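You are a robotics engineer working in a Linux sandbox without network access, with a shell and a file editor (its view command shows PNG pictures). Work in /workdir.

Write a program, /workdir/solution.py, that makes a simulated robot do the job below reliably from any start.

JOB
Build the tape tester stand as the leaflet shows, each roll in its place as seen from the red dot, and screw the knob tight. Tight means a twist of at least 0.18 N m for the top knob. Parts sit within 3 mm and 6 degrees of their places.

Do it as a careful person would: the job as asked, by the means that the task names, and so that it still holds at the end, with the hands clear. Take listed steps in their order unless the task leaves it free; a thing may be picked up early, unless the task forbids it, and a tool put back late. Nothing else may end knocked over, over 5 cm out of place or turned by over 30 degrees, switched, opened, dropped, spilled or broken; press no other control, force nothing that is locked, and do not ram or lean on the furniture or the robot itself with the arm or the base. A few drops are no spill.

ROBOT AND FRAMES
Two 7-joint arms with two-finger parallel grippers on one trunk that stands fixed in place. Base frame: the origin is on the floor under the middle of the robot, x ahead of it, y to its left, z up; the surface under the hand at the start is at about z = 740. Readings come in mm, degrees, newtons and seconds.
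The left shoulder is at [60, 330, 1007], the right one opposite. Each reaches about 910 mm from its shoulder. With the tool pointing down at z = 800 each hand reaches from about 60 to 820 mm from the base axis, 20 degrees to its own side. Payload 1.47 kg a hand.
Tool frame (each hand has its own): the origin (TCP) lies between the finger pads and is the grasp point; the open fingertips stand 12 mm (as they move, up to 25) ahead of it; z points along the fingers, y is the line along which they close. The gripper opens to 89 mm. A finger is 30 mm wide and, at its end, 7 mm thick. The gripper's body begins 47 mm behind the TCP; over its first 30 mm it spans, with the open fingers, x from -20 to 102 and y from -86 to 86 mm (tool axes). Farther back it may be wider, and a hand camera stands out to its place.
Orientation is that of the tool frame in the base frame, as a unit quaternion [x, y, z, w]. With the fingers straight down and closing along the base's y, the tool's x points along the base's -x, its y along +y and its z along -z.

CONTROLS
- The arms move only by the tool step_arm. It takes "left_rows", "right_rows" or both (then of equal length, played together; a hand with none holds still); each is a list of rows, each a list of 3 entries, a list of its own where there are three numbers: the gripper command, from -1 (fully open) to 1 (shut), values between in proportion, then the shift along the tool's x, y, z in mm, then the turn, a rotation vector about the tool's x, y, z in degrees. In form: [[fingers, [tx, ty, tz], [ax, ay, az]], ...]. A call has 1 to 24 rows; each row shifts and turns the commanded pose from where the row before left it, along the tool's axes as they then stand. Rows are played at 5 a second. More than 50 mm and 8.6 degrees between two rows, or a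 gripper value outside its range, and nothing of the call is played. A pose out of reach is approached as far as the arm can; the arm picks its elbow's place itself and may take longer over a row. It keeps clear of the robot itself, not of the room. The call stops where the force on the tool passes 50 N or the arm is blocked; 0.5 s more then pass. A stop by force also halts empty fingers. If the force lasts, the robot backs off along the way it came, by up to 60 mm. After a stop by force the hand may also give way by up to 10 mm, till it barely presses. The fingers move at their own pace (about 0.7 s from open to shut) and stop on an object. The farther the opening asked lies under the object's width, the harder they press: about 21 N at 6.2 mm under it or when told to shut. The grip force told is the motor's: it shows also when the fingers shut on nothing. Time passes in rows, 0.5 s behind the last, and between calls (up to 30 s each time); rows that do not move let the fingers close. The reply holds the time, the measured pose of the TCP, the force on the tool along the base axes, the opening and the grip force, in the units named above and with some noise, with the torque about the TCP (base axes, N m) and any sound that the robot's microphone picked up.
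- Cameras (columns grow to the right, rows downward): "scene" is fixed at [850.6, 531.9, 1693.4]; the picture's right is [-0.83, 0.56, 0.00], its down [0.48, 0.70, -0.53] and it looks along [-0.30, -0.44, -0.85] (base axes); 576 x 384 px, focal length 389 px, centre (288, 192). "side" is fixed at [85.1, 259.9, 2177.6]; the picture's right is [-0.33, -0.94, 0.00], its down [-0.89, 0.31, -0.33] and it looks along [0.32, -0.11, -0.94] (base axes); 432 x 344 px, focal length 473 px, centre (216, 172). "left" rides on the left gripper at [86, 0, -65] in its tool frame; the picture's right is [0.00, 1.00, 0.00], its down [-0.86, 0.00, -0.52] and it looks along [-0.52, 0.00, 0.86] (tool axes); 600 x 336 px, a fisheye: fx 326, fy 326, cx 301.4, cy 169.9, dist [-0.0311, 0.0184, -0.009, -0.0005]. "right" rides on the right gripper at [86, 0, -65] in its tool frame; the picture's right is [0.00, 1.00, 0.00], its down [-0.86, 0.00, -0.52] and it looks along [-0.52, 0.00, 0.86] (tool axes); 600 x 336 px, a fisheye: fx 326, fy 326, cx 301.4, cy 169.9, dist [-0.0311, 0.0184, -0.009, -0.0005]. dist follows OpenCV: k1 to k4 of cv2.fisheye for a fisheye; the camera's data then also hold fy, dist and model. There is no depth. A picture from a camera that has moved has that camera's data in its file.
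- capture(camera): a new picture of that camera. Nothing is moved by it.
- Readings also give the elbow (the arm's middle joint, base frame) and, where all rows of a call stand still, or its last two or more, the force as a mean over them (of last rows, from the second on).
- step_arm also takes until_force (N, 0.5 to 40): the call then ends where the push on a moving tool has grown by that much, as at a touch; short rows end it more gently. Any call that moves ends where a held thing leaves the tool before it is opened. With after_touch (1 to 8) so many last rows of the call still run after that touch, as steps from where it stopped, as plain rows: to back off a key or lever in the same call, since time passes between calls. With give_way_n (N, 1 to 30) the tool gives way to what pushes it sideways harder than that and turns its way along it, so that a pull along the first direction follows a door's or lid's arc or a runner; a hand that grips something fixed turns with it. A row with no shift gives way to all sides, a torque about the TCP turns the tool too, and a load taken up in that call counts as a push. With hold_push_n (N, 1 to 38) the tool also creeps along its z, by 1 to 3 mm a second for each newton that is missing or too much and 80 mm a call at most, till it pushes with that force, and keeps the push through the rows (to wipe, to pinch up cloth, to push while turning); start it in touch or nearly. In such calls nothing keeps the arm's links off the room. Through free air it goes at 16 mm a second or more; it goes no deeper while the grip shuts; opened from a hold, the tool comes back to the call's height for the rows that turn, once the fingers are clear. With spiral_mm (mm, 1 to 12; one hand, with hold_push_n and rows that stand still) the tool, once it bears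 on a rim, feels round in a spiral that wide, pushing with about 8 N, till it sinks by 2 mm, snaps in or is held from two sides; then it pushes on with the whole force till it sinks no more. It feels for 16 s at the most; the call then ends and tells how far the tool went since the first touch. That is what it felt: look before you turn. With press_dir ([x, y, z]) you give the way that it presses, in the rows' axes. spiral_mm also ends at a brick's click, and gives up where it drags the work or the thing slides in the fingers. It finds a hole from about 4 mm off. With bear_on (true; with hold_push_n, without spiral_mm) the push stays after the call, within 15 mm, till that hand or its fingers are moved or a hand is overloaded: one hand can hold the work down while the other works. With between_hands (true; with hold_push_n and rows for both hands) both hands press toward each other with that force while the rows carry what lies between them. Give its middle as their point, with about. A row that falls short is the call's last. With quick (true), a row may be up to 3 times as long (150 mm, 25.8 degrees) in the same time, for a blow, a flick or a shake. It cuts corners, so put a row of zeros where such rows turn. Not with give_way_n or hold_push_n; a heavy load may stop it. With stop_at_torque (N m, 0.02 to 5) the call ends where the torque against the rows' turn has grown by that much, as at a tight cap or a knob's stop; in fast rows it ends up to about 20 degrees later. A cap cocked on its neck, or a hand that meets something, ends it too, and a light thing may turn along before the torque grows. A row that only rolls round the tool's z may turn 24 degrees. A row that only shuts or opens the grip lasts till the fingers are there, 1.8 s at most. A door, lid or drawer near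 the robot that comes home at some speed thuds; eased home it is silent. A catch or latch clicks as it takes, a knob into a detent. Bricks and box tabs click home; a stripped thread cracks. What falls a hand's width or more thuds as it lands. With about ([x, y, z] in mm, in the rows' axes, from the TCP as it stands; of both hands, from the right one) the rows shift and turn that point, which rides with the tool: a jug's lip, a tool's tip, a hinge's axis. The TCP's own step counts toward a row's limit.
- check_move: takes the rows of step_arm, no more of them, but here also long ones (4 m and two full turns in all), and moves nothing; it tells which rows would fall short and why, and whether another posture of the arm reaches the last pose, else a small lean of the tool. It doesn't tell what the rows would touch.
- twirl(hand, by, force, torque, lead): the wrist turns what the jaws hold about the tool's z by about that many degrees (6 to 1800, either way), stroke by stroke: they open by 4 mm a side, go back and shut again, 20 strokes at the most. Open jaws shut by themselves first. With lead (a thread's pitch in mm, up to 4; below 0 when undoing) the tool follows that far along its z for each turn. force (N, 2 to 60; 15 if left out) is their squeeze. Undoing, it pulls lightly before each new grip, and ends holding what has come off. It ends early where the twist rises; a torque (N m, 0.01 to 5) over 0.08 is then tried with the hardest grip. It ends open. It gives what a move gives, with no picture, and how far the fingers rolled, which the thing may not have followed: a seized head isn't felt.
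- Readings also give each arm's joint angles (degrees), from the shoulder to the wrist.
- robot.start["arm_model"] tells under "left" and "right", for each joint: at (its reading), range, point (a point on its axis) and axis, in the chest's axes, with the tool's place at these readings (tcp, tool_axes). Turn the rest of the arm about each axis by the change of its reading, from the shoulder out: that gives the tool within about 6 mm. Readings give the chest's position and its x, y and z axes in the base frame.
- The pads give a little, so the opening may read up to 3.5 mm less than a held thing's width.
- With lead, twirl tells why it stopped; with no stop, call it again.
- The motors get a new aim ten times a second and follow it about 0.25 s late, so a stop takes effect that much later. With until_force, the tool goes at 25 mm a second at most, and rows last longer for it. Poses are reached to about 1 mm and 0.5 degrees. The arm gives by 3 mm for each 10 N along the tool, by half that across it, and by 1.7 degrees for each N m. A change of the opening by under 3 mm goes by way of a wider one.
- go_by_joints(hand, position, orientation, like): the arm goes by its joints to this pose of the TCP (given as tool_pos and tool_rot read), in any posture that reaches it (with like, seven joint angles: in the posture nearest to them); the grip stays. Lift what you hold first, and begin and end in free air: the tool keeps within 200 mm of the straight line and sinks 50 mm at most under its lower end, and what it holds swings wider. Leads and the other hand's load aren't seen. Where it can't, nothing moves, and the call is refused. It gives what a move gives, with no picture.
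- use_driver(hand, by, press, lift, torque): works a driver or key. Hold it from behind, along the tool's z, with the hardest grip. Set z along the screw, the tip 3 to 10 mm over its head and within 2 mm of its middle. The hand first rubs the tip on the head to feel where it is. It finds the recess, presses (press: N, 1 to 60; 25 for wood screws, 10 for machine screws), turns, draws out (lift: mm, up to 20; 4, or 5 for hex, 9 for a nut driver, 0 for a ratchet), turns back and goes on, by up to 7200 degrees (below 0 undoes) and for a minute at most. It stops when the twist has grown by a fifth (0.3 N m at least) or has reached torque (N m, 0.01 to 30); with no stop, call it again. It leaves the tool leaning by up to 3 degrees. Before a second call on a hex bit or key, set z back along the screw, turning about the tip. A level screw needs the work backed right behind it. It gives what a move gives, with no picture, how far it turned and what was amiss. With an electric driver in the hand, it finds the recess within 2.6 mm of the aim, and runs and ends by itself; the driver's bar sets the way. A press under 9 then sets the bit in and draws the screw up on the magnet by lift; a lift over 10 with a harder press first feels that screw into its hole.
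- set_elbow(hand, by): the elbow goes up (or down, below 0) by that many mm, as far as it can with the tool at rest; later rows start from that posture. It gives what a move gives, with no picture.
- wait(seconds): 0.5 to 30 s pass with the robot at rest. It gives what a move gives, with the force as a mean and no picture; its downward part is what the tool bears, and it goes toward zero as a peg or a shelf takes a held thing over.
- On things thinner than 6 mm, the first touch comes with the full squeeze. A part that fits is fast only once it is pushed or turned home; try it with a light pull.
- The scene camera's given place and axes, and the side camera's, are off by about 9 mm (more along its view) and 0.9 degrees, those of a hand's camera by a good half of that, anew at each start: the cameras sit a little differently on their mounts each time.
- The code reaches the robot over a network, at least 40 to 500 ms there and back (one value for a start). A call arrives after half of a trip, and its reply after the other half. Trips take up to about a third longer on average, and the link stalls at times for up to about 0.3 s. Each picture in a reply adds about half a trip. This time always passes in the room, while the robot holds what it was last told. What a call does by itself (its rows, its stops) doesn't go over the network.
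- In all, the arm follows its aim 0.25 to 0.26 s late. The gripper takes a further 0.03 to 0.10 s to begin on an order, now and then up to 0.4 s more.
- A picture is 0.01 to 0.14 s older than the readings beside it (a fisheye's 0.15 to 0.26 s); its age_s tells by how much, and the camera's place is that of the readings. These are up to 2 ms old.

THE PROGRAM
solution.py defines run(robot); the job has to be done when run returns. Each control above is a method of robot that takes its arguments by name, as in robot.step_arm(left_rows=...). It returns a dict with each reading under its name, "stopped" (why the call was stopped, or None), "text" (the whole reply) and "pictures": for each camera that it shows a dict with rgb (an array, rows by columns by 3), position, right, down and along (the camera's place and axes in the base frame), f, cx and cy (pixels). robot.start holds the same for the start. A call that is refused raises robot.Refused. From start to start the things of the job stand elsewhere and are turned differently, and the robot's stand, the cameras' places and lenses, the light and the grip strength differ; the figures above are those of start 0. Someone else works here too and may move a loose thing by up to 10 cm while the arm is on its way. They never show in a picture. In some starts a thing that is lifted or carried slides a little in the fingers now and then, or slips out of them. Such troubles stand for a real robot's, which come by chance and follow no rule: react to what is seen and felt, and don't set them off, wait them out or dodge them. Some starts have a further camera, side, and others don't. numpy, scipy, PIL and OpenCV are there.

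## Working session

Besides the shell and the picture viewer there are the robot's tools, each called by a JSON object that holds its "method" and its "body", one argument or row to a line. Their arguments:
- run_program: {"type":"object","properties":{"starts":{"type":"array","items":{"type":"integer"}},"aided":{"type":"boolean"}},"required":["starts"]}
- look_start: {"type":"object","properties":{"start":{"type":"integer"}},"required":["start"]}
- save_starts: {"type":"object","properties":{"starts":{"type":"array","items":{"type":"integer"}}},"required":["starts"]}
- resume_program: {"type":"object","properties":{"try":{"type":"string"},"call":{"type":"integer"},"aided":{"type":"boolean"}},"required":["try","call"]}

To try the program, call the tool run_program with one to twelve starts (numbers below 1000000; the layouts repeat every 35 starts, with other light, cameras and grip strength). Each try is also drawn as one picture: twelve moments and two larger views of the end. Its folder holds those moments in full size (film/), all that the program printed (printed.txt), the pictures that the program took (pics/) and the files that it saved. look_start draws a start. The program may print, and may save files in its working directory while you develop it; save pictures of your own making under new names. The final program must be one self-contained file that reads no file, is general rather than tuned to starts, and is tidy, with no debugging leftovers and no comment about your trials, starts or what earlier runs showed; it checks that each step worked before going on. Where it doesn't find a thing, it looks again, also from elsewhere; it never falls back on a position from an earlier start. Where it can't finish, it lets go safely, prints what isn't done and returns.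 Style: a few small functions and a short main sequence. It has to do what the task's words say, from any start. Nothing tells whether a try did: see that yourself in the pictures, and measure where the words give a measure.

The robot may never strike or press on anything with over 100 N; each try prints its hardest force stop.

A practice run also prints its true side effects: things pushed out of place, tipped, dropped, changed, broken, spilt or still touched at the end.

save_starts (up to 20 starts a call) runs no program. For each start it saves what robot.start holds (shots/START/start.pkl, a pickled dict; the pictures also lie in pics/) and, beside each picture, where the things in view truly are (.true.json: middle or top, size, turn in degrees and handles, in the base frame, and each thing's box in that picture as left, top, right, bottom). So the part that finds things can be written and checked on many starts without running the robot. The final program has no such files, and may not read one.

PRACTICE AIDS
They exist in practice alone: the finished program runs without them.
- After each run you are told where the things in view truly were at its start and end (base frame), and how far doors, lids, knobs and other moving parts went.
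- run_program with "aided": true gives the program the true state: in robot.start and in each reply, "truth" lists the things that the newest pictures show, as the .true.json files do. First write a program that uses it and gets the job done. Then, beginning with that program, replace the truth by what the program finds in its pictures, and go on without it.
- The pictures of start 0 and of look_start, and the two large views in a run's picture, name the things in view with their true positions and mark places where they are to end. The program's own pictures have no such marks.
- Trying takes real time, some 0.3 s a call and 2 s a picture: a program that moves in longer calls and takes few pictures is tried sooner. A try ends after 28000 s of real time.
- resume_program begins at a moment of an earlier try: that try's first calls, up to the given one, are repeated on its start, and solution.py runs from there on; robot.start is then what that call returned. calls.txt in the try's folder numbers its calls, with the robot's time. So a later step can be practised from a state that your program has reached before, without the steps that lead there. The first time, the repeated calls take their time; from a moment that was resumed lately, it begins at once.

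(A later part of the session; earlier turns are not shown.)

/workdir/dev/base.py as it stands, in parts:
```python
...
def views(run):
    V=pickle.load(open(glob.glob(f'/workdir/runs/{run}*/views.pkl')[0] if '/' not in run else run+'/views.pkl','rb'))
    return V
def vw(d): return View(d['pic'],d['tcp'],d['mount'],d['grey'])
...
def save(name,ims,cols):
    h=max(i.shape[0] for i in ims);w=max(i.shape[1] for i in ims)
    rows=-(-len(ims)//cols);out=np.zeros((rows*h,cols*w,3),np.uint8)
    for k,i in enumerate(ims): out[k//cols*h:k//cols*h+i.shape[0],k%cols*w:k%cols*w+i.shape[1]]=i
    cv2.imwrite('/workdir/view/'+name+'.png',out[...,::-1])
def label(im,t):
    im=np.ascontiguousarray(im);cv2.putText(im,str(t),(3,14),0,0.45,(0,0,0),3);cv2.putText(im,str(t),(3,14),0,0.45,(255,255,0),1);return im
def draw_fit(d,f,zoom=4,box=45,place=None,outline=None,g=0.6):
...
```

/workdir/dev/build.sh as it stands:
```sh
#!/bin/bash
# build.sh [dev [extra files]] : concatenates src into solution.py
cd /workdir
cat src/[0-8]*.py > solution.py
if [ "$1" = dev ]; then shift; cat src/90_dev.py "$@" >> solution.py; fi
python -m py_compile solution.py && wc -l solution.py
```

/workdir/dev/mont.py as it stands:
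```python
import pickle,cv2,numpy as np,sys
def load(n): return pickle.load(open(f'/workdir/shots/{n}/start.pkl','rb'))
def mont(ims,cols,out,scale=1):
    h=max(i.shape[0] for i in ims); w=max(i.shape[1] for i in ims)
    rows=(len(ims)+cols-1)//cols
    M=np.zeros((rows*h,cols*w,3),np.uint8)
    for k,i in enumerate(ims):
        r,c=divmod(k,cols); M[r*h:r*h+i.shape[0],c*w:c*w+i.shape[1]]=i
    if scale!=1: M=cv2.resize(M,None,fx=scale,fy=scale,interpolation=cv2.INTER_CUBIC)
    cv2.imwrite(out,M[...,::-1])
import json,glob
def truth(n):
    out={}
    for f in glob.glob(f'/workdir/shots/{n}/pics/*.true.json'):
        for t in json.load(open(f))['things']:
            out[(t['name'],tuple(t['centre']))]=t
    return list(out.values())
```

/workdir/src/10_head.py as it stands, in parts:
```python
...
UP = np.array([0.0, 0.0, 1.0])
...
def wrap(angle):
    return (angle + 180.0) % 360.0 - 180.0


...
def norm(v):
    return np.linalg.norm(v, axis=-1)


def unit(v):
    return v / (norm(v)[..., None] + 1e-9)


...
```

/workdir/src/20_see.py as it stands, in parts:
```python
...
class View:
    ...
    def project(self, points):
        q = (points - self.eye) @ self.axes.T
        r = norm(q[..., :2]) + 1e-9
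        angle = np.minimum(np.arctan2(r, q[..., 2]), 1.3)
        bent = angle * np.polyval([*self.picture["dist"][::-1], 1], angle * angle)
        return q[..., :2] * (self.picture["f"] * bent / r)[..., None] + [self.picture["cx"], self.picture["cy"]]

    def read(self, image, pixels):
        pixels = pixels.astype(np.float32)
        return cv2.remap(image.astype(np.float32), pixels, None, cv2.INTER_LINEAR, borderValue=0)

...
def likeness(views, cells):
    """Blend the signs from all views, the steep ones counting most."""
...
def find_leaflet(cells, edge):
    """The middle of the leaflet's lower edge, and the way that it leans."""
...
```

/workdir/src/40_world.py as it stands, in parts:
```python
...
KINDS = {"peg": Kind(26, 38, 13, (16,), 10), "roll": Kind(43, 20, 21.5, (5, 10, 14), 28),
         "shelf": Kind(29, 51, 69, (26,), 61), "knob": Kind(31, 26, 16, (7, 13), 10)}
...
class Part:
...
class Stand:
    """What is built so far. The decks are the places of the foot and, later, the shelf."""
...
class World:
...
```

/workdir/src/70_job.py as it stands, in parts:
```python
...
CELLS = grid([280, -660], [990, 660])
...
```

```bash
cd /workdir; ls runs; cat dev/base.py; cat dev/sumr.sh; cat dev/resume.sh; dev/sumr.sh 020 | cut -c1-200 | head -120
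```

```text
003_start0
004_start0
005_start0
006_start0
007_start0
008_start1
008_start12
008_start2
008_start6
009_start1
010_start1
011_start1
012_start1
013_start1
014_start1
015_start1
016_start1
017_start1
018_start1
019_start2
019_start3
019_start4
019_start5
020_start10
020_start11
020_start12
020_start13
020_start14
020_start15
020_start16
020_start17
020_start6
020_start7
020_start8
020_start9
import sys,time,pickle,glob; sys.path.insert(0,'/workdir/dev')
for f in sorted(glob.glob('/workdir/src/[0-8]*.py')): exec(compile(open(f).read(),f,'exec'))
from mont import *
np.set_printoptions(suppress=True,precision=2,linewidth=200)
def draw(view,items,zoom=3,box=None):
    im=cv2.resize(np.ascontiguousarray(view.picture['rgb']),None,fx=zoom,fy=zoom,interpolation=cv2.INTER_CUBIC)
    allp=[]
    for o,p in items:
        o,_=in_sight(view,o,p)
        px=view.project(placed(o[:,:3],p));allp.append(px)
        for u in px: cv2.circle(im,tuple(np.round((u+.5)*zoom-.5).astype(int)),1,(0,255,255),-1)
    if box:
        c=np.clip(np.vstack(allp).mean(0),box,[600-box,336-box]).astype(int)
        im=im[(c[1]-box)*zoom:(c[1]+box)*zoom,(c[0]-box)*zoom:(c[0]+box)*zoom]
    return im
def mk(s,m,grey): return View(s['pic'],np.array(s['r'][s['side']+'_tool_pos']),m,grey)
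def m0(s): return np.r_[stated_axes(s['pic'])@(s['pic']['position']-s['r'][s['side']+'_tool_pos']),0,0,0]
def views(run):
    V=pickle.load(open(glob.glob(f'/workdir/runs/{run}*/views.pkl')[0] if '/' not in run else run+'/views.pkl','rb'))
    return V
def vw(d): return View(d['pic'],d['tcp'],d['mount'],d['grey'])
def gamma(im,g=0.55): return (255*(im/255.)**g).astype(np.uint8)
def save(name,ims,cols):
    h=max(i.shape[0] for i in ims);w=max(i.shape[1] for i in ims)
    rows=-(-len(ims)//cols);out=np.zeros((rows*h,cols*w,3),np.uint8)
    for k,i in enumerate(ims): out[k//cols*h:k//cols*h+i.shape[0],k%cols*w:k%cols*w+i.shape[1]]=i
    cv2.imwrite('/workdir/view/'+name+'.png',out[...,::-1])
def label(im,t):
    im=np.ascontiguousarray(im);cv2.putText(im,str(t),(3,14),0,0.45,(0,0,0),3);cv2.putText(im,str(t),(3,14),0,0.45,(255,255,0),1);return im
def draw_fit(d,f,zoom=4,box=45,place=None,outline=None,g=0.6):
    v=vw(d);o=f['outline'].astype(float) if outline is None else outline;p=f['place'] if place is None else place
    im=gamma(cv2.resize(np.ascontiguousarray(v.picture['rgb']),None,fx=zoom,fy=zoom,interpolation=cv2.INTER_CUBIC),g)
    oo,_=in_sight(v,o,p);px=v.project(placed(oo[:,:3],p))
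    for u in px: cv2.circle(im,tuple(np.round((u+.5)*zoom-.5).astype(int)),1,(0,255,255),-1)
    if box:
        c=np.clip(px.mean(0) if len(px) else np.array([300,168]),box,[600-box,336-box]).astype(int)
        im=im[(c[1]-box)*zoom:(c[1]+box)*zoom,(c[0]-box)*zoom:(c[0]+box)*zoom]
    return im
#!/bin/bash
# sumr.sh RUN : one line of troubles per start
for d in /workdir/runs/$1*; do echo "== $(basename $d) grip $(grep -m1 -o "w 2[56][0-9.]*/[123][0-9.]*" $d/log.txt | cut -d/ -f2) spirals $(grep -c spiral_mm $d/log.txt) $(grep END $d/log.txt)"; awk '/^STEP/{s=$2" "$3" r"$5} /^(TROUBLE|SLID|MOVED)|heard/{t=$0; if (t ~ /heard/) {sub(/.*heard/,"heard",t)}; printf "  %d[%s] %s;", NR, s, substr(t,1,48)} END{print ""}' $d/log.txt | sed 's/TROUBLE //g'; done
#!/bin/bash
# resume.sh RUN CALL [extra files]: builds a dev solution.py that goes on from the saved state at that call
cd /workdir
python - "$1" "$2" <<'P'
import sys,glob,pickle,base64
st=pickle.load(open(glob.glob(f'/workdir/runs/{sys.argv[1]}*/states.pkl')[0],'rb'))
call=int(sys.argv[2])
open('/tmp/res.py','w').write(f'''
import base64
_S = _pk.loads(base64.b64decode({base64.b64encode(st[call])!r})); _N[0] = {call}
STEPS = STEPS[len(STEPS) - len(_S["world"]["wanted"]):]
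def get_ready(hands, wanted, round_):
    for s, h in hands.items():
        vars(h).update(_S["hands"][s]); h.hold = h.hold and Hold(**h.hold)
    return World(**{{**_S["world"], "wanted": wanted}}, stand=Stand(**_S["stand"]), loose=[Part(**p) for p in _S["loose"]])
''')
P
shift; shift
dev/build.sh dev /tmp/res.py "$@"
== 020_start10 grip 28.0 spirals 1 END real 1151 cpu 72
  467[peg 3 r0] go_by_joints was refused: it found no wa;  604[purple 2 r0] the purple is not where it was;
== 020_start11 grip 27.7 spirals 2 END real 1039 cpu 57

== 020_start12 grip 27.7 spirals 0 END real 1106 cpu 93
  129[peg 1 r0] SLID 2.9595502352230247 Hold(kind='peg', offset=;  464[peg 2 r0] SLID 3.4865172185841526 Hold(kind='peg', offset=;  632[pink 3 r0] SLID 3.2120599554789253 Hold(kind='roll', offset;  65
== 020_start13 grip 24.8 spirals 0 END real 1315 cpu 106
  13[] the foot or the leaflet is not in sight;  387[peg 0 r0] the peg is not where it was;  485[peg 2 r0] the peg is not where it was;  515[peg 2 r1] the peg is not where it was;  599[orange 0 r0] no
== 020_start14 grip 27.1 spirals 1 END real 964 cpu 99
  77[peg 0 r0] SLID 2.7344980926658926 Hold(kind='peg', offset=;  289[red 3 r0] no red is in sight;  410[peg 1 r0] the peg is not where it was;  509[peg 3 r0] the peg is not where it was;  528[peg 3 r
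== 020_start15 grip 28.3 spirals 4 END real 1356 cpu 69
  496[peg 3 r0] MOVED stand 3.370546992152101;  502[peg 3 r0] SLID 4.952513660105591 Hold(kind='peg', offset=a;  532[peg 3 r0] the peg does not go in;  557[peg 3 r1] MOVED stand 3.500469882198068;  67
== 020_start16 grip 24.7 spirals 2 END real 1217 cpu 78
  115[peg 1 r0] SLID 3.4056426847409713 Hold(kind='peg', offset=;  119[peg 1 r0] the hand met something on its way;  164[peg 1 r1] SLID 3.824494040102868 Hold(kind='peg', offset=a;  168[peg 1 r1] the 
== 020_start17 grip 28.0 spirals 1 END real 1099 cpu 69
  392[peg 0 r0] SLID 2.2215624606292175 Hold(kind='peg', offset=;  599[pink 3 r0] no pink is in sight;  618[pink 3 r1] no pink is in sight;
== 020_start6 grip 27.6 spirals 1 END real 1245 cpu 103
  29[] the foot is not where it was;  491[peg 3 r0] no hand can get at the peg;  510[peg 3 r1] no hand can get at the peg;  528[peg 3 r2] no hand can get at the peg;  546[peg 3 r3] no hand can get at 
== 020_start7 grip 27.9 spirals 1 END real 1299 cpu 96
  118[peg 1 r0] the hand met something on its way;  130[peg 1 r1] go_by_joints was refused: it found no wa;  157[peg 1 r2] the peg is not where it was;  199[peg 1 r3] the hand met something on its way
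== 020_start8 grip 27.6 spirals 0 END real 1148 cpu 65
  251[green 1 r0] the green is not where it was;
== 020_start9 grip 28.1 spirals 1 END real 1037 cpu 64
  13[] the foot or the leaflet is not in sight;  461[peg 2 r0] SLID 2.990671147842219 Hold(kind='peg', offset=a;
```

```bash
cd /workdir; ls runs/020_start12 runs/020_start12/film; grep -n "STEP\|TROUBLE\|STOCK\|SLID" runs/020_start12/log.txt | cut -c1-220 | tail -32; cat runs/020_start12/printed.txt | tail -20
```

```text
runs/020_start12:
calls.txt
film
film.png
log.txt
pics
printed.txt
solution.py
states.pkl
views.pkl

runs/020_start12/film:
00_0s.png
01_45s.png
02_82s.png
03_144s.png
04_203s.png
05_291s.png
06_423s.png
07_586s.png
08_761s.png
09_947s.png
10_1113s.png
11_1282s.png
375:STEP peg 0 round 0 call 318
406:STEP peg 1 round 0 call 344
437:STEP peg 2 round 0 call 370
464:SLID 3.4865172185841526 Hold(kind='peg', offset=array([-17.54,   0.73,  45.52]), lean=25.0, twist=np.float64(-305.0393486022949))
472:STEP peg 3 round 0 call 399
504:STEP orange 0 round 0 call 426
537:STEP teal 1 round 0 call 453
571:STEP purple 2 round 0 call 481
607:STEP pink 3 round 0 call 511
632:SLID 3.2120599554789253 Hold(kind='roll', offset=array([-12.56,   0.04,  34.32]), lean=25.0, twist=np.float64(-50.10512161254883))
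640:STEP knob 0 round 0 call 537
652:TROUBLE the knob has left the fingers
654:STEP knob 0 round 1 call 549
671:STOCK [803.5  94.5 740. ] 0.0 []
672:TROUBLE no knob is in sight
673:STEP knob 0 round 2 call 570
689:STOCK [803.5  96.  740. ] 0.0 [('knob', 753, 58, 740)]
697:TROUBLE the knob is not where it was
698:STEP knob 0 round 3 call 597
715:STOCK [803.5  94.5 740. ] 0.0 [('knob', 753, 58, 740)]
724:TROUBLE the knob is not where it was
725:STEP knob 0 round 4 call 626
742:STOCK [803.5  94.5 740. ] 0.0 []
743:TROUBLE no knob is in sight
744:STEP knob 0 round 5 call 647
760:STOCK [803.5  96.  740. ] 0.0 [('knob', 753, 59, 740)]
768:TROUBLE the knob is not where it was
769:STEP knob 0 round 6 call 674
786:STOCK [803.5  94.5 740. ] 0.0 [('knob', 753, 59, 740)]
804:TROUBLE the knob has left the fingers
806:TROUBLE it did not work out
808:TROUBLE the hand met something on its way up
trouble: the knob has left the fingers
trouble: no knob is in sight
trouble: the knob is not where it was
trouble: the knob is not where it was
trouble: no knob is in sight
trouble: the knob is not where it was
trouble: the knob has left the fingers
Not done: knob
```

```bash
cd /workdir; sed -n '640,656p;786,812p' runs/020_start12/log.txt | cut -c1-250; python - <<'P'
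exec(open('dev/base.py').read())
V=views('/workdir/runs/020_start12')
ims=[]
for i,d in enumerate(V):
    if d['call']>=540 and (d['call']<570 or d['call']>690): print(i,d['call'],d['side'],d['pose'].round(0))
P
```

```text
STEP knob 0 round 0 call 537
#538 991.8 r step  at [462.  228.1 984.7 100.1  24.8] e [-0.3  1.  -0.3] w 52.4/0.1 F [0.3, 0.5, -0.9]  
#539 993.2 r step  at [461.9 228.4 984.9 100.2  24.9] e [-0.4  1.3 -0.1] w 48.3/0.1 F [-0.4, -0.4, -0.5]  
#540 996.0 r go_b  at [758.6  80.6 984.5   9.9  35. ] e [ 0. -0. -0.] w 48.3/0.0 F [-0.9, 0.1, 0.4]  
#541 1003.3 r step {'until_force': 4} at [758.   80.6 820.1  10.   35. ] e [-0.9  0.4 -0.7] w 48.3/0.0 F [-0.3, 0.0, -0.2]  
#542 1004.5 r wait  at [757.9  80.5 819.6  10.   35. ] e [-1.   0.3 -1.2] w 48.3/0.2 F [-0.2, 0.0, -0.5]  
   fit v101 sight [764.2  80.4 740.    0.    0.    1.9] d [ 0.32 -0.66  0.    0.    0.    0.  ] q 0.62
#544 1005.7 r step {'until_force': 4} at [758.7  79.7 815.8  10.   35. ] e [-0.5  0.2  0. ] w 48.3/0.0 F [0.2, -0.9, 0.5]  
#545 1008.1 r step {'until_force': 4} at [758.9  79.8 775.3  10.   35. ] e [-0.3  0.3 -0.5] w 48.3/0.0 F [0.9, -0.2, -0.4]  
#546 1009.3 r wait  at [758.9  79.7 775.4  10.   35. ] e [-0.3  0.2 -0.4] w 48.3/0.1 F [0.3, -0.8, 0.0]  
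   fit v102 sight [764.   80.4 740.    0.    0.    1.9] d [-0.23 -0.01  0.    0.    0.    0.  ] q 0.69
#548 1010.8 r step  at [758.9  79.8 775.2  10.   35. ] e [-0.3  0.3 -0.6] w 31.5/28.2 F [0.2, -0.1, 0.3]  
TROUBLE the knob has left the fingers
#549 1012.5 r step  at [759.   79.3 820.3  10.   35. ] e [-0.2 -0.2 -0.5] w 0.0/22.0 F [-0.1, 0.7, -0.1]  
STEP knob 0 round 1 call 549
#550 1013.4 l step  at [ 350.6  598.8 1100.3    0.1    0.1] e [ 0.6 -1.2  0.3] w 89.1/0.1 F [-0.6, 0.4, 0.7] stopped in row 1 (right hand): the held thing left the tool; the commanded pose is now the measured one 
#551 1016.2 r step  at [759.3  79.7 984.5  10.   35. ] e [ 0.1  0.2 -0.5] w 0.0/22.3 F [0.2, 0.4, 0.2]  
STOCK [803.5  94.5 740. ] 0.0 [('knob', 753, 59, 740)]
#696 1243.0 r go_b  at [ 561.3 -240.7 1128.4    2.7   13.8] e [-0. -0.  0.] w 89.1/0.0 F [-0.5, -0.1, -0.6]  
#697 1244.5 r go_b  at [ 379.2 -330.6 1150.7    0.1    0.3] e [-0. -0.  0.] w 89.1/0.1 F [0.1, 0.3, -0.5]  
#698 1246.5 l step  at [ 745.   390.2 1104.9    0.    27.1] e [ 0.   0.2 -0.1] w 48.6/0.0 F [0.4, -0.6, 0.9]  
#699 1248.6 l go_b  at [ 747.7  227.2 1045.4  -10.6   25.9] e [ 0. -0. -0.] w 48.6/0.0 F [-0.1, -0.6, 0.3]  
#700 1249.8 l go_b  at [749.9  62.5 984.9 -20.1  24.8] e [ 0. -0. -0.] w 48.6/0.1 F [0.3, 0.0, 0.1]  
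#701 1257.8 l step {'until_force': 4} at [750.5  60.5 820.2 -20.1  25. ] e [ 0.1  0.6 -0.4] w 48.6/0.0 F [-0.3, 0.0, -0.7]  
#702 1259.0 l wait  at [750.5  60.4 820.3 -20.   25. ] e [ 0.1  0.5 -0.3] w 48.6/0.1 F [0.0, 0.1, 0.0]  
   fit v142 sight [752.4  57.3 740.    0.    0.  -40.9] d [-0.66 -1.64  0.    0.    0.    0.  ] q 0.35
#704 1260.5 l step {'until_force': 4} at [749.7  58.1 815.3 -20.1  25. ] e [-0.1 -0.1 -0.3] w 48.6/0.2 F [-0.6, 0.3, 0.2]  
#705 1262.8 l step {'until_force': 4} at [750.1  58.9 775.5 -20.   25. ] e [ 0.3  0.7 -0.1] w 48.6/0.0 F [-0.9, 0.4, 1.1]  
#706 1264.0 l wait  at [750.1  58.8 775.7 -20.   25. ] e [0.3 0.6 0.1] w 48.6/0.1 F [0.8, 0.0, 0.8]  
   fit v143 sight [752.3  57.9 740.    0.    0.  -40.9] d [-0.17  0.63  0.    0.    0.    0.  ] q 0.37
#708 1265.5 l step  at [750.4  58.5 775.5 -20.1  25. ] e [ 0.6  0.3 -0.1] w 34.0/27.8 F [0.2, -0.6, -0.4]  
#709 1267.2 l step  at [749.6  58.8 821.3 -20.1  25. ] e [-0.2  0.6  0.7] w 34.0/27.6 F [-0.8, 0.3, 0.0]  
#710 1269.9 l step  at [749.7  58.3 985.6 -20.1  25. ] e [-0.1  0.1  0.6] w 34.0/27.8 F [0.2, -0.6, -0.6]  
#711 1271.6 l go_b  at [583.7  39.1 985.3  -2.9  25.3] e [-0. -0.  0.] w 34.0/27.9 F [0.0, 0.2, -0.1]  
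#712 1273.2 l go_b  at [417.3  19.8 985.1  10.   25.3] e [-0. -0.  0.] w 34.0/27.9 F [-0.1, 0.2, -0.8]  
TROUBLE the knob has left the fingers
#713 1281.0 l step {'until_force': 4} at [417.8  19.6 805.3  10.   25.3] e [ 0.1  0.  -0.4] w 0.2/23.0 F [-0.2, -0.3, -0.5]  
TROUBLE it did not work out
#714 1282.0 l step  at [418.7  19.2 807.3  10.1  25.4] e [   1.    -0.4 -177.7] w 0.2/22.4 F [0.8, 0.1, 1.6] stopped in row 1 (left hand): the held thing left the tool; the commanded pose is now the measured one 
TROUBLE the hand met something on its way up
END real 1106 cpu 93
101 543 right [758.  80. 820.  10.  35.]
102 547 right [759.  80. 775.  10.  35.]
103 556 left [ 480.  291. 1105.    0.   15.]
104 558 right [ 480. -250. 1105.    0.   15.]
105 562 left [ 610.  291. 1105.   -0.   22.]
106 564 right [ 609. -250. 1106.   -0.   22.]
107 568 left [ 745.  290. 1105.    0.   27.]
140 693 left [ 745.  391. 1106.    0.   27.]
141 695 right [ 744. -150. 1105.    0.   27.]
142 703 left [750.  60. 820. -20.  25.]
143 707 left [750.  59. 776. -20.  25.]
```

View /workdir/runs/020_start12/film.png

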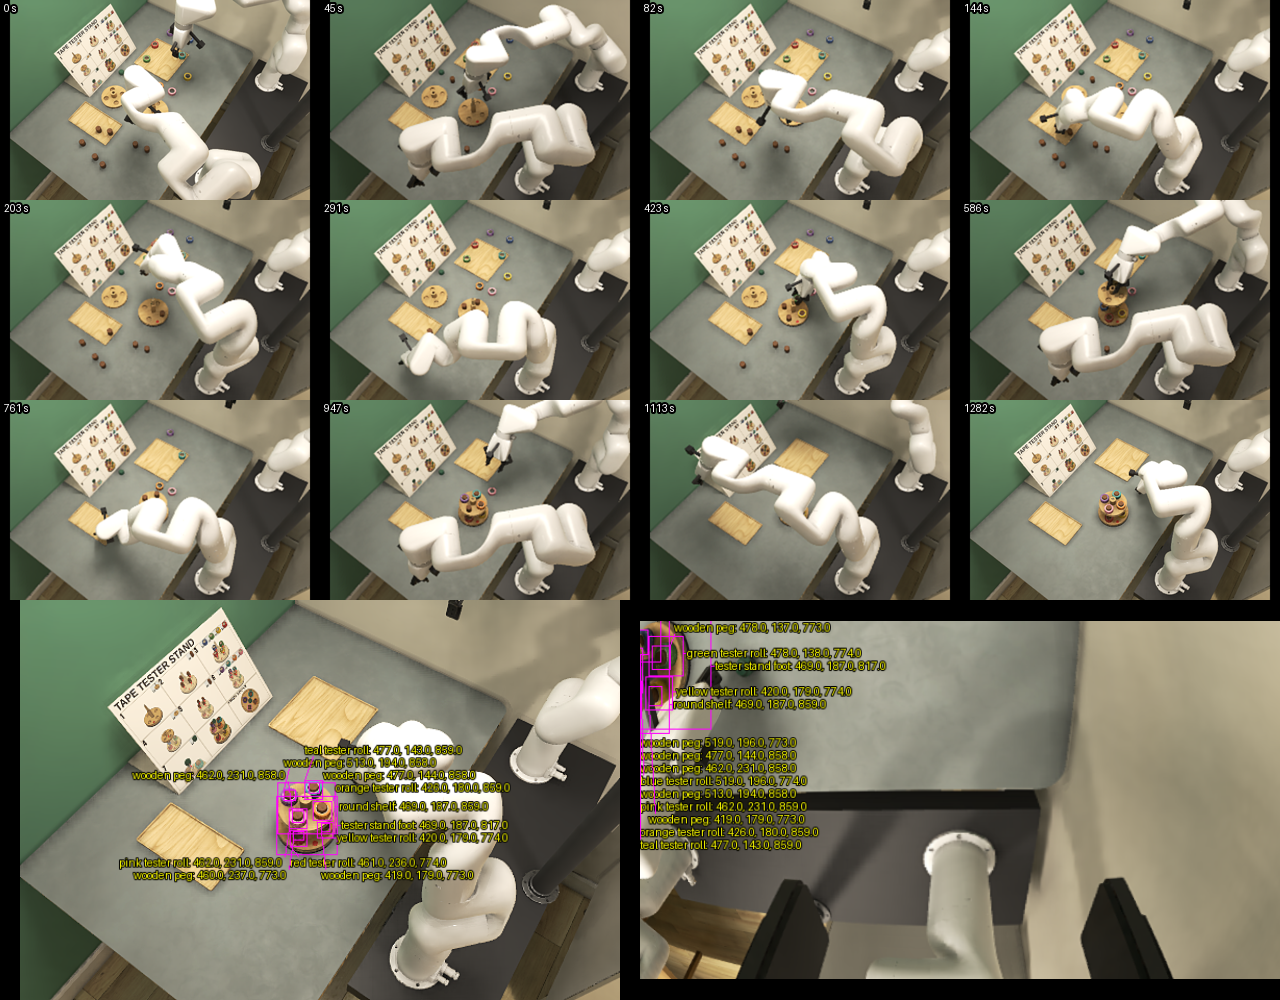

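```bash
cd /workdir; python - <<'P'
exec(open('dev/base.py').read())
V=views('/workdir/runs/020_start12')
ims=[]
for i,d in enumerate(V):
    if i>=101:
        for f in d['fits']:
            if f['who']=='sight':
                print(i,d['call'],d['pose'].round(),f['place'],f['share'])
                ims.append(label(draw_fit(d,f,zoom=3,box=55),f"v{i} {f['share']:.2f}"))
save('a',ims,3)
P
```

```text
101 543 [758.  80. 820.  10.  35.] [764.24  80.41 740.     0.     0.     1.94] 0.6181818181818182
102 547 [759.  80. 775.  10.  35.] [764.01  80.4  740.     0.     0.     1.94] 0.6949152542372882
115 597 [751.  60. 820. -20.  25.] [752.57  57.13 740.     0.     0.   -38.15] 0.2786885245901639
122 626 [751.  60. 821. -20.  25.] [752.53  57.31 740.     0.     0.   -41.66] 0.31666666666666665
135 674 [750.  59. 821. -20.  25.] [752.4   58.88 740.     0.     0.   -34.76] 0.3
142 703 [750.  60. 820. -20.  25.] [752.45  57.27 740.     0.     0.   -40.94] 0.35
143 707 [750.  59. 776. -20.  25.] [752.28  57.91 740.     0.     0.   -40.94] 0.3709677419354839
```

View /workdir/view/a.png

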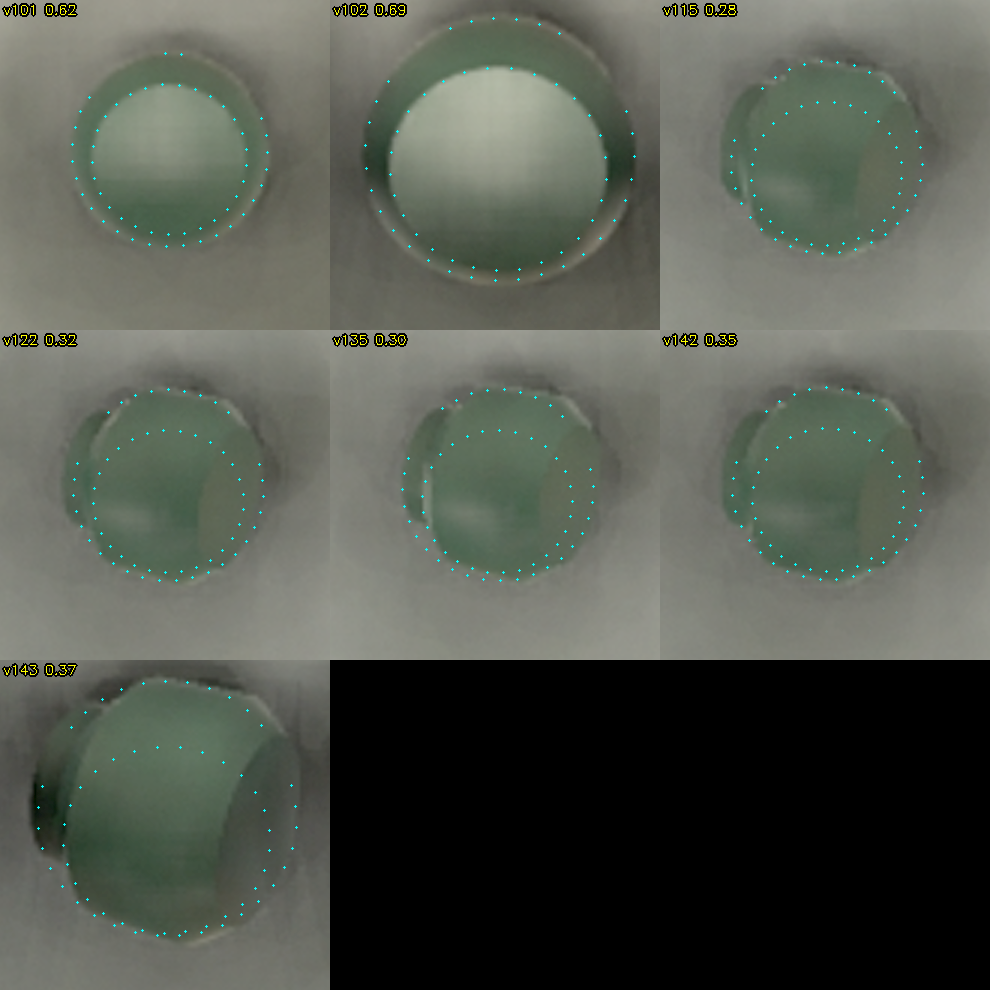

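```bash
cd /workdir; for s in 13 14 17 6 7; do echo == $s; grep -n "TROUBLE\|STOCK" runs/020_start$s/log.txt | sed "s/'//g" | cut -c1-420 | head -14; done
```

```text
== 13
13:TROUBLE the foot or the leaflet is not in sight
77:STOCK [842.5  79.5 740. ] 1.0 [(shelf, 739, 116, 740), (peg, 795, -20, 740), (peg, 761, 417, 740), (peg, 847, 388, 740), (peg, 515, 415, 740), (peg, 541, 316, 740), (peg, 466, 193, 740), (peg, 537, 158, 740), (peg, 593, 231, 744), (yellow, 727, -430, 740), (pink, 501, -221, 740), (blue, 776, -320, 744), (teal, 751, -228, 744), (red, 516, -113, 740), (purple, 692, -306, 744), (green, 631, -166, 744), (knob, 701, -1
387:TROUBLE the peg is not where it was
405:STOCK [842.5  78.  740. ] 1.0 [(peg, 540, 317, 740), (peg, 514, 416, 740), (peg, 593, 231, 744), (peg, 691, -303, 744), (pink, 500, -221, 740), (teal, 752, -228, 744), (knob, 701, -18, 740)]
485:TROUBLE the peg is not where it was
503:STOCK [842.5  78.  740. ] 1.0 [(peg, 540, 317, 740), (peg, 691, -303, 744), (pink, 501, -221, 740), (teal, 752, -228, 744), (orange, 611, -241, 744), (knob, 701, -19, 740)]
515:TROUBLE the peg is not where it was
533:STOCK [842.5  79.5 740. ] 1.0 [(peg, 541, 316, 740), (peg, 497, 142, 740), (pink, 501, -221, 740), (teal, 751, -228, 744), (purple, 692, -306, 744), (knob, 701, -18, 740)]
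599:TROUBLE no orange is in sight
617:STOCK [842.5  78.  740. ] 1.0 [(pink, 500, -221, 740), (teal, 752, -228, 744), (orange, 611, -241, 744), (knob, 701, -18, 740)]
688:TROUBLE no purple is in sight
706:STOCK [842.5  79.5 740. ] 1.0 [(pink, 501, -221, 740), (knob, 701, -18, 740)]
707:TROUBLE no purple is in sight
724:STOCK [842.5  79.5 740. ] 1.0 [(pink, 500, -221, 740), (purple, 692, -306, 744), (knob, 701, -18, 740)]
== 14
51:STOCK [ 847. -147.  740.] -1.0 [(shelf, 735, 86, 740), (peg, 692, 362, 740), (peg, 548, 340, 740), (peg, 604, 362, 740), (peg, 672, -46, 740), (peg, 762, 262, 744), (peg, 494, 179, 740), (peg, 491, 122, 740), (peg, 660, 266, 744), (yellow, 525, -413, 740), (blue, 771, -376, 744), (teal, 631, -285, 744), (pink, 458, -193, 740), (purple, 629, -211, 744), (green, 669, -461, 740), (orange, 758, -211, 744), (knob, 753,
289:TROUBLE no red is in sight
307:STOCK [ 847. -147.  740.] -1.0 [(shelf, 734, 86, 740), (peg, 604, 363, 740), (peg, 548, 340, 740), (peg, 491, 122, 740), (peg, 494, 178, 740), (teal, 631, -285, 744), (pink, 458, -193, 740), (red, 761, -301, 744), (purple, 629, -211, 744), (orange, 758, -211, 744), (knob, 753, -122, 740)]
410:TROUBLE the peg is not where it was
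428:STOCK [ 847. -147.  740.] -1.0 [(peg, 548, 340, 740), (peg, 604, 363, 740), (peg, 759, -212, 744), (teal, 631, -285, 744), (pink, 458, -193, 740), (purple, 629, -211, 744), (knob, 753, -122, 740)]
509:TROUBLE the peg is not where it was
527:STOCK [ 847. -147.  740.] -1.0 [(pink, 458, -193, 740), (teal, 631, -285, 744), (purple, 629, -211, 744), (orange, 758, -211, 744), (knob, 754, -122, 740)]
528:TROUBLE no peg is in sight
545:STOCK [ 847. -147.  740.] -1.0 [(pink, 458, -194, 740), (teal, 631, -285, 744), (purple, 629, -211, 744), (orange, 758, -211, 744), (knob, 753, -121, 740)]
546:TROUBLE no peg is in sight
563:STOCK [ 847.  -148.5  740. ] -1.0 [(teal, 631, -285, 744), (pink, 458, -193, 740), (purple, 629, -211, 744), (orange, 758, -212, 744), (knob, 754, -122, 740)]
564:TROUBLE no peg is in sight
581:STOCK [ 847. -147.  740.] -1.0 [(peg, 759, -213, 744), (teal, 631, -285, 744), (pink, 458, -193, 740), (purple, 629, -211, 744), (knob, 753, -122, 740)]
593:TROUBLE the peg is not where it was
== 17
64:STOCK [794.5 106.5 740. ] 0.0 [(shelf, 693, 209, 740), (peg, 610, 479, 740), (peg, 601, 559, 740), (peg, 661, 76, 740), (peg, 508, 477, 740), (peg, 491, 406, 740), (peg, 684, 432, 744), (peg, 619, 406, 744), (peg, 437, 313, 740), (orange, 498, -284, 740), (blue, 707, -114, 744), (yellow, 421, -199, 740), (teal, 469, -11, 740), (purple, 704, -209, 744), (red, 373, -23, 740), (green, 634, -61, 744), (knob, 735, 77, 
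599:TROUBLE no pink is in sight
617:STOCK [794.5 105.  740. ] 0.0 [(knob, 735, 76, 740)]
618:TROUBLE no pink is in sight
635:STOCK [794.5 106.5 740. ] 0.0 [(pink, 554, -174, 744), (knob, 736, 77, 740)]
== 6
29:TROUBLE the foot is not where it was
80:STOCK [844. -36. 740.] 2.0 [(shelf, 755, 88, 740), (peg, 623, 391, 740), (peg, 705, -31, 740), (peg, 682, 351, 740), (peg, 604, 93, 740), (peg, 506, 317, 740), (peg, 769, 232, 744), (peg, 656, 277, 744), (peg, 904, 223, 740), (red, 655, -457, 740), (orange, 451, -396, 740), (blue, 757, -267, 744), (teal, 613, -247, 744), (purple, 802, -25, 740), (green, 760, -360, 744), (pink, 641, -319, 744), (yellow, 648, -181, 
491:TROUBLE no hand can get at the peg
509:STOCK [844. -36. 740.] 2.0 [(peg, 904, 223, 740), (orange, 451, -396, 740), (teal, 613, -247, 744), (purple, 801, -25, 740), (pink, 641, -319, 744), (knob, 451, -227, 740)]
510:TROUBLE no hand can get at the peg
527:STOCK [844. -36. 740.] 2.0 [(peg, 904, 223, 740), (orange, 451, -396, 740), (teal, 613, -247, 744), (purple, 802, -25, 740), (pink, 641, -319, 744), (knob, 451, -228, 740)]
528:TROUBLE no hand can get at the peg
545:STOCK [844. -36. 740.] 2.0 [(peg, 904, 223, 740), (orange, 451, -396, 740), (teal, 613, -247, 744), (pink, 641, -319, 744), (purple, 802, -24, 740), (knob, 451, -227, 740)]
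546:TROUBLE no hand can get at the peg
563:STOCK [844. -36. 740.] 2.0 [(peg, 904, 223, 740), (orange, 451, -396, 740), (teal, 613, -247, 744), (purple, 802, -24, 740), (pink, 641, -319, 744), (knob, 451, -228, 740)]
564:TROUBLE no hand can get at the peg
581:STOCK [844. -36. 740.] 2.0 [(peg, 904, 223, 740), (orange, 451, -396, 740), (teal, 613, -247, 744), (purple, 802, -25, 740), (pink, 641, -319, 744), (knob, 451, -228, 740)]
582:TROUBLE no hand can get at the peg
599:STOCK [844.  -37.5 740. ] 2.0 [(peg, 903, 223, 740), (teal, 613, -246, 744), (orange, 451, -396, 740), (pink, 641, -319, 744), (purple, 801, -24, 740), (knob, 451, -227, 740)]
== 7
63:STOCK [785.5 -55.5 740. ] 0.0 [(shelf, 698, 76, 740), (peg, 809, 207, 740), (peg, 499, 342, 740), (peg, 611, 388, 740), (peg, 491, 72, 740), (peg, 433, 281, 740), (peg, 698, 294, 744), (peg, 410, 171, 740), (peg, 582, 243, 744), (orange, 832, -320, 740), (red, 717, -465, 740), (blue, 681, -38, 740), (teal, 435, -311, 740), (purple, 436, -446, 740), (green, 692, -115, 740), (yellow, 687, -289, 744), (pink, 595, -31
118:TROUBLE the hand met something on its way
130:TROUBLE go_by_joints was refused: it found no way there; nothing moved
148:STOCK [784. -54. 740.] 0.0 [(shelf, 699, 76, 740), (peg, 698, 294, 744), (peg, 491, 71, 740), (peg, 810, 209, 740), (peg, 434, 281, 740), (peg, 422, -140, 740), (peg, 410, 171, 740), (peg, 499, 342, 740), (red, 717, -465, 740), (orange, 833, -320, 740), (blue, 680, -38, 740), (teal, 435, -311, 740), (green, 692, -115, 740), (purple, 436, -446, 740), (pink, 595, -313, 744), (yellow, 687, -289, 744), (knob, 576, 12
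157:TROUBLE the peg is not where it was
175:STOCK [785.5 -57.  740. ] 0.0 [(shelf, 699, 74, 740), (peg, 421, -140, 740), (peg, 411, 171, 740), (peg, 809, 208, 740), (peg, 449, 340, 740), (peg, 499, 342, 740), (peg, 492, 71, 740), (peg, 698, 294, 744), (orange, 832, -320, 740), (red, 717, -465, 740), (teal, 435, -311, 740), (purple, 435, -446, 740), (blue, 681, -38, 740), (yellow, 687, -289, 744), (pink, 594, -313, 744), (green, 692, -115, 740), (knob, 576,
199:TROUBLE the hand met something on its way
211:TROUBLE go_by_joints was refused: it found no way there; nothing moved
229:STOCK [784. -54. 740.] 0.0 [(shelf, 698, 76, 740), (peg, 810, 209, 740), (peg, 698, 294, 744), (peg, 491, 71, 740), (peg, 499, 342, 740), (peg, 410, 171, 740), (peg, 422, -140, 740), (peg, 449, 340, 740), (red, 717, -465, 740), (orange, 832, -320, 740), (blue, 680, -38, 740), (green, 692, -115, 740), (teal, 435, -311, 740), (purple, 436, -446, 740), (pink, 595, -313, 744), (yellow, 687, -289, 744), (knob, 576, 12
253:TROUBLE the hand met something on its way
278:STOCK [784.  -55.5 740. ] 0.0 [(shelf, 700, 74, 740), (peg, 492, 71, 740), (peg, 809, 208, 740), (peg, 421, -140, 740), (peg, 449, 340, 740), (peg, 499, 341, 740), (peg, 411, 171, 740), (peg, 698, 294, 744), (orange, 832, -321, 740), (red, 717, -465, 740), (purple, 436, -447, 740), (blue, 681, -38, 740), (teal, 435, -311, 740), (pink, 595, -313, 744), (yellow, 687, -289, 744), (green, 692, -115, 740), (knob, 576,
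```

```bash
cd /workdir; cat dev/mont.py; ls dev; python - <<'P'
exec(open('dev/base.py').read())
for n in (13,14):
    print(n,[(t['name'][:12],*np.round(t.get('middle',t.get('top'))).astype(int).tolist()) for t in truth(n)] if isinstance(truth(n),list) else truth(n))
P
```

```text
import pickle,cv2,numpy as np,sys
def load(n): return pickle.load(open(f'/workdir/shots/{n}/start.pkl','rb'))
def mont(ims,cols,out,scale=1):
    h=max(i.shape[0] for i in ims); w=max(i.shape[1] for i in ims)
    rows=(len(ims)+cols-1)//cols
    M=np.zeros((rows*h,cols*w,3),np.uint8)
    for k,i in enumerate(ims):
        r,c=divmod(k,cols); M[r*h:r*h+i.shape[0],c*w:c*w+i.shape[1]]=i
    if scale!=1: M=cv2.resize(M,None,fx=scale,fy=scale,interpolation=cv2.INTER_CUBIC)
    cv2.imwrite(out,M[...,::-1])
import json,glob
def truth(n):
    out={}
    for f in glob.glob(f'/workdir/shots/{n}/pics/*.true.json'):
        for t in json.load(open(f))['things']:
            out[(t['name'],tuple(t['centre']))]=t
    return list(out.values())
M008.pkl
ba1.py
ba2.py
base.py
build.sh
col1.py
collect1.py
ed.py
explore1.py
explore2.py
explore3.py
explore4.py
geo.py
lg.sh
lib0.py
m0left.npy
meas.py
mont.py
resume.sh
st_hold.py
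st_ins.py
sumr.sh
t2.py
t3.py
t_cal.py
t_dim.py
t_fit.py
t_plan.py
t_see.py
test_ik.py
v1.py
x005.npy
x007.npyAttributeError: 'NoneType' object has no attribute 'rint'

The above exception was the direct cause of the following exception:

Traceback (most recent call last):
  File "<stdin>", line 3, in <module>
TypeError: loop of ufunc does not support argument 0 of type NoneType which has no callable rint method
```

```bash
cd /workdir; cat >> dev/base.py <<'P'
def surveys(run):
    """lists of 6 survey views (dicts), in order"""
    V=views(run); out=[]; cur=[]
    for i,d in enumerate(V):
        d['i']=i
        if abs(d['pose'][2]-1105)<4 and abs(wrap(d['pose'][3]))<3 and d['pose'][4]>10:
            cur.append(d)
            if len(cur)==6: out.append(cur); cur=[]
        else: cur=[]
    last={d['side']:d['mount'] for d in V}
    for s in out:
        for d in s: d['mount']=last[d['side']]
    return out
def ortho(vs,cells,h=20):
    tot=0;w=1e-6
    for v in vs:
        px=v.project(cells+h*UP); wt=(unit(v.eye-cells)[...,2]**12*v.read(v.clear,px))[...,None]
        tot=tot+wt*v.read(v.rgb,px); w=w+wt
    return np.clip(tot/w*130,0,255).astype(np.uint8)
def up(im): return np.ascontiguousarray(im[::-1,::-1])
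P
python - <<'P'
exec(open('dev/base.py').read())
ims=[]
for n,k in ((13,0),(14,2)):
    S=surveys(f'/workdir/runs/020_start{n}'); print(len(S))
    vs=[vw(d) for d in S[k]]
    ims.append(up(ortho(vs,CELLS)))
save('a',ims,1)
P
```

```text
8
9
```

View /workdir/view/a.png

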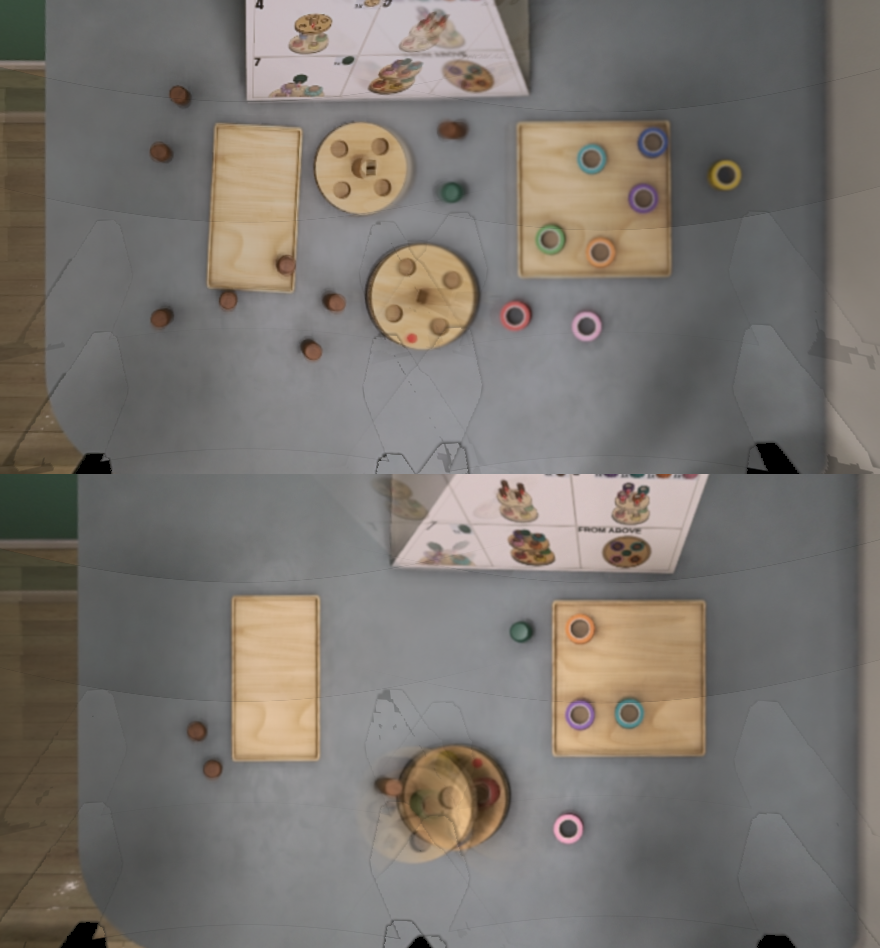

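```bash
cd /workdir; cat > dev/t_stock.py <<'P'
exec(open('/workdir/dev/base.py').read())
def cases(pattern=('019','020')):
    """(run, survey no, views, world at that time)"""
    for run in sorted(r for p in pattern for r in glob.glob(f'/workdir/runs/{p}_*')):
        S=surveys(run); st=pickle.load(open(run+'/states.pkl','rb')); calls=sorted(st)
        for k,s in enumerate(S):
            c=s[0]['call']; before=[x for x in calls if x<c]
            T=pickle.loads(st[before[-1] if before else calls[0]])
            if not before and k+1<len(S) and S[k+1][0]['call']<calls[0]: first_failed=True
            w=World(**T['world'],stand=Stand(**T['stand']),loose=[Part(**p) for p in T['loose']])
            yield run.split('/')[-1],k,s,w
if __name__=='__main__':
    for run,k,s,w in cases():
        if k: continue
        vs=[vw(d) for d in s]; like=likeness(vs,CELLS)
        sure,lf,back=find_leaflet(CELLS,like['edge'])
        ft=(like['foot']*(CELLS[...,0]<lf[0])); 
        def at(kind,p): return like[kind][norm((CELLS-p[:3])[...,:2])<6].max()
        print(run,f"leaf {sure:.2f} foot {ft.max():.2f} shelfasfoot {at('foot',[p for p in w.loose if p.kind=='shelf'][0].place):.2f}",
              {kind:np.round(sorted(at(kind,p.place) for p in w.loose if p.kind==kind)[:2],2).tolist() for kind in KINDS},len(w.loose))
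P
python dev/t_stock.py
```

```text
019_start2 leaf 0.94 foot 0.93 shelfasfoot 0.46 {'peg': [0.93, 0.94], 'roll': [0.61, 0.66], 'shelf': [0.92], 'knob': [0.57]} 18
019_start3 leaf 0.97 foot 0.93 shelfasfoot 0.46 {'peg': [0.92, 0.92], 'roll': [0.84, 1.0], 'shelf': [0.94], 'knob': [0.71]} 18
019_start4 leaf 0.95 foot 0.93 shelfasfoot 0.45 {'peg': [0.94, 0.96], 'roll': [0.83, 0.86], 'shelf': [0.79], 'knob': [0.97]} 18
019_start5 leaf 0.95 foot 0.94 shelfasfoot 0.47 {'peg': [0.88, 0.93], 'roll': [0.74, 0.83], 'shelf': [0.96], 'knob': [0.98]} 18
020_start10 leaf 0.98 foot 0.92 shelfasfoot 0.41 {'peg': [0.94, 0.96], 'roll': [0.63, 0.74], 'shelf': [0.83], 'knob': [1.0]} 18
020_start11 leaf 0.90 foot 0.92 shelfasfoot 0.49 {'peg': [0.91, 0.93], 'roll': [0.45, 0.61], 'shelf': [0.87], 'knob': [0.86]} 18
020_start12 leaf 0.93 foot 0.93 shelfasfoot 0.42 {'peg': [0.91, 0.93], 'roll': [0.52, 0.92], 'shelf': [0.95], 'knob': [0.99]} 18
020_start13 leaf 0.91 foot 0.93 shelfasfoot 0.43 {'peg': [0.94, 0.98], 'roll': [0.47, 0.89], 'shelf': [0.88], 'knob': [0.99]} 17
020_start14 leaf 0.93 foot 0.92 shelfasfoot 0.45 {'peg': [0.95, 0.96], 'roll': [0.61, 0.74], 'shelf': [0.85], 'knob': [0.88]} 17
020_start15 leaf 0.95 foot 0.92 shelfasfoot 0.45 {'peg': [0.97, 0.97], 'roll': [0.82, 0.82], 'shelf': [0.88], 'knob': [0.98]} 18
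020_start16 leaf 0.92 foot 0.94 shelfasfoot 0.50 {'peg': [0.9, 0.94], 'roll': [0.86, 0.93], 'shelf': [0.81], 'knob': [0.94]} 17
020_start17 leaf 0.91 foot 0.95 shelfasfoot 0.45 {'peg': [0.94, 0.94], 'roll': [0.44, 1.01], 'shelf': [0.94], 'knob': [0.99]} 17
020_start6 leaf 0.97 foot 0.92 shelfasfoot 0.46 {'peg': [0.87, 0.95], 'roll': [0.56, 0.63], 'shelf': [0.84], 'knob': [0.79]} 18
020_start7 leaf 0.94 foot 0.92 shelfasfoot 0.51 {'peg': [0.94, 0.95], 'roll': [0.55, 0.63], 'shelf': [0.83], 'knob': [0.84]} 18
020_start8 leaf 0.91 foot 0.93 shelfasfoot 0.47 {'peg': [0.91, 0.92], 'roll': [0.73, 1.07], 'shelf': [0.91], 'knob': [1.0]} 18
020_start9 leaf 0.89 foot 0.92 shelfasfoot 0.42 {'peg': [0.95, 0.98], 'roll': [0.43, 0.51], 'shelf': [0.92], 'knob': [0.98]} 18
```

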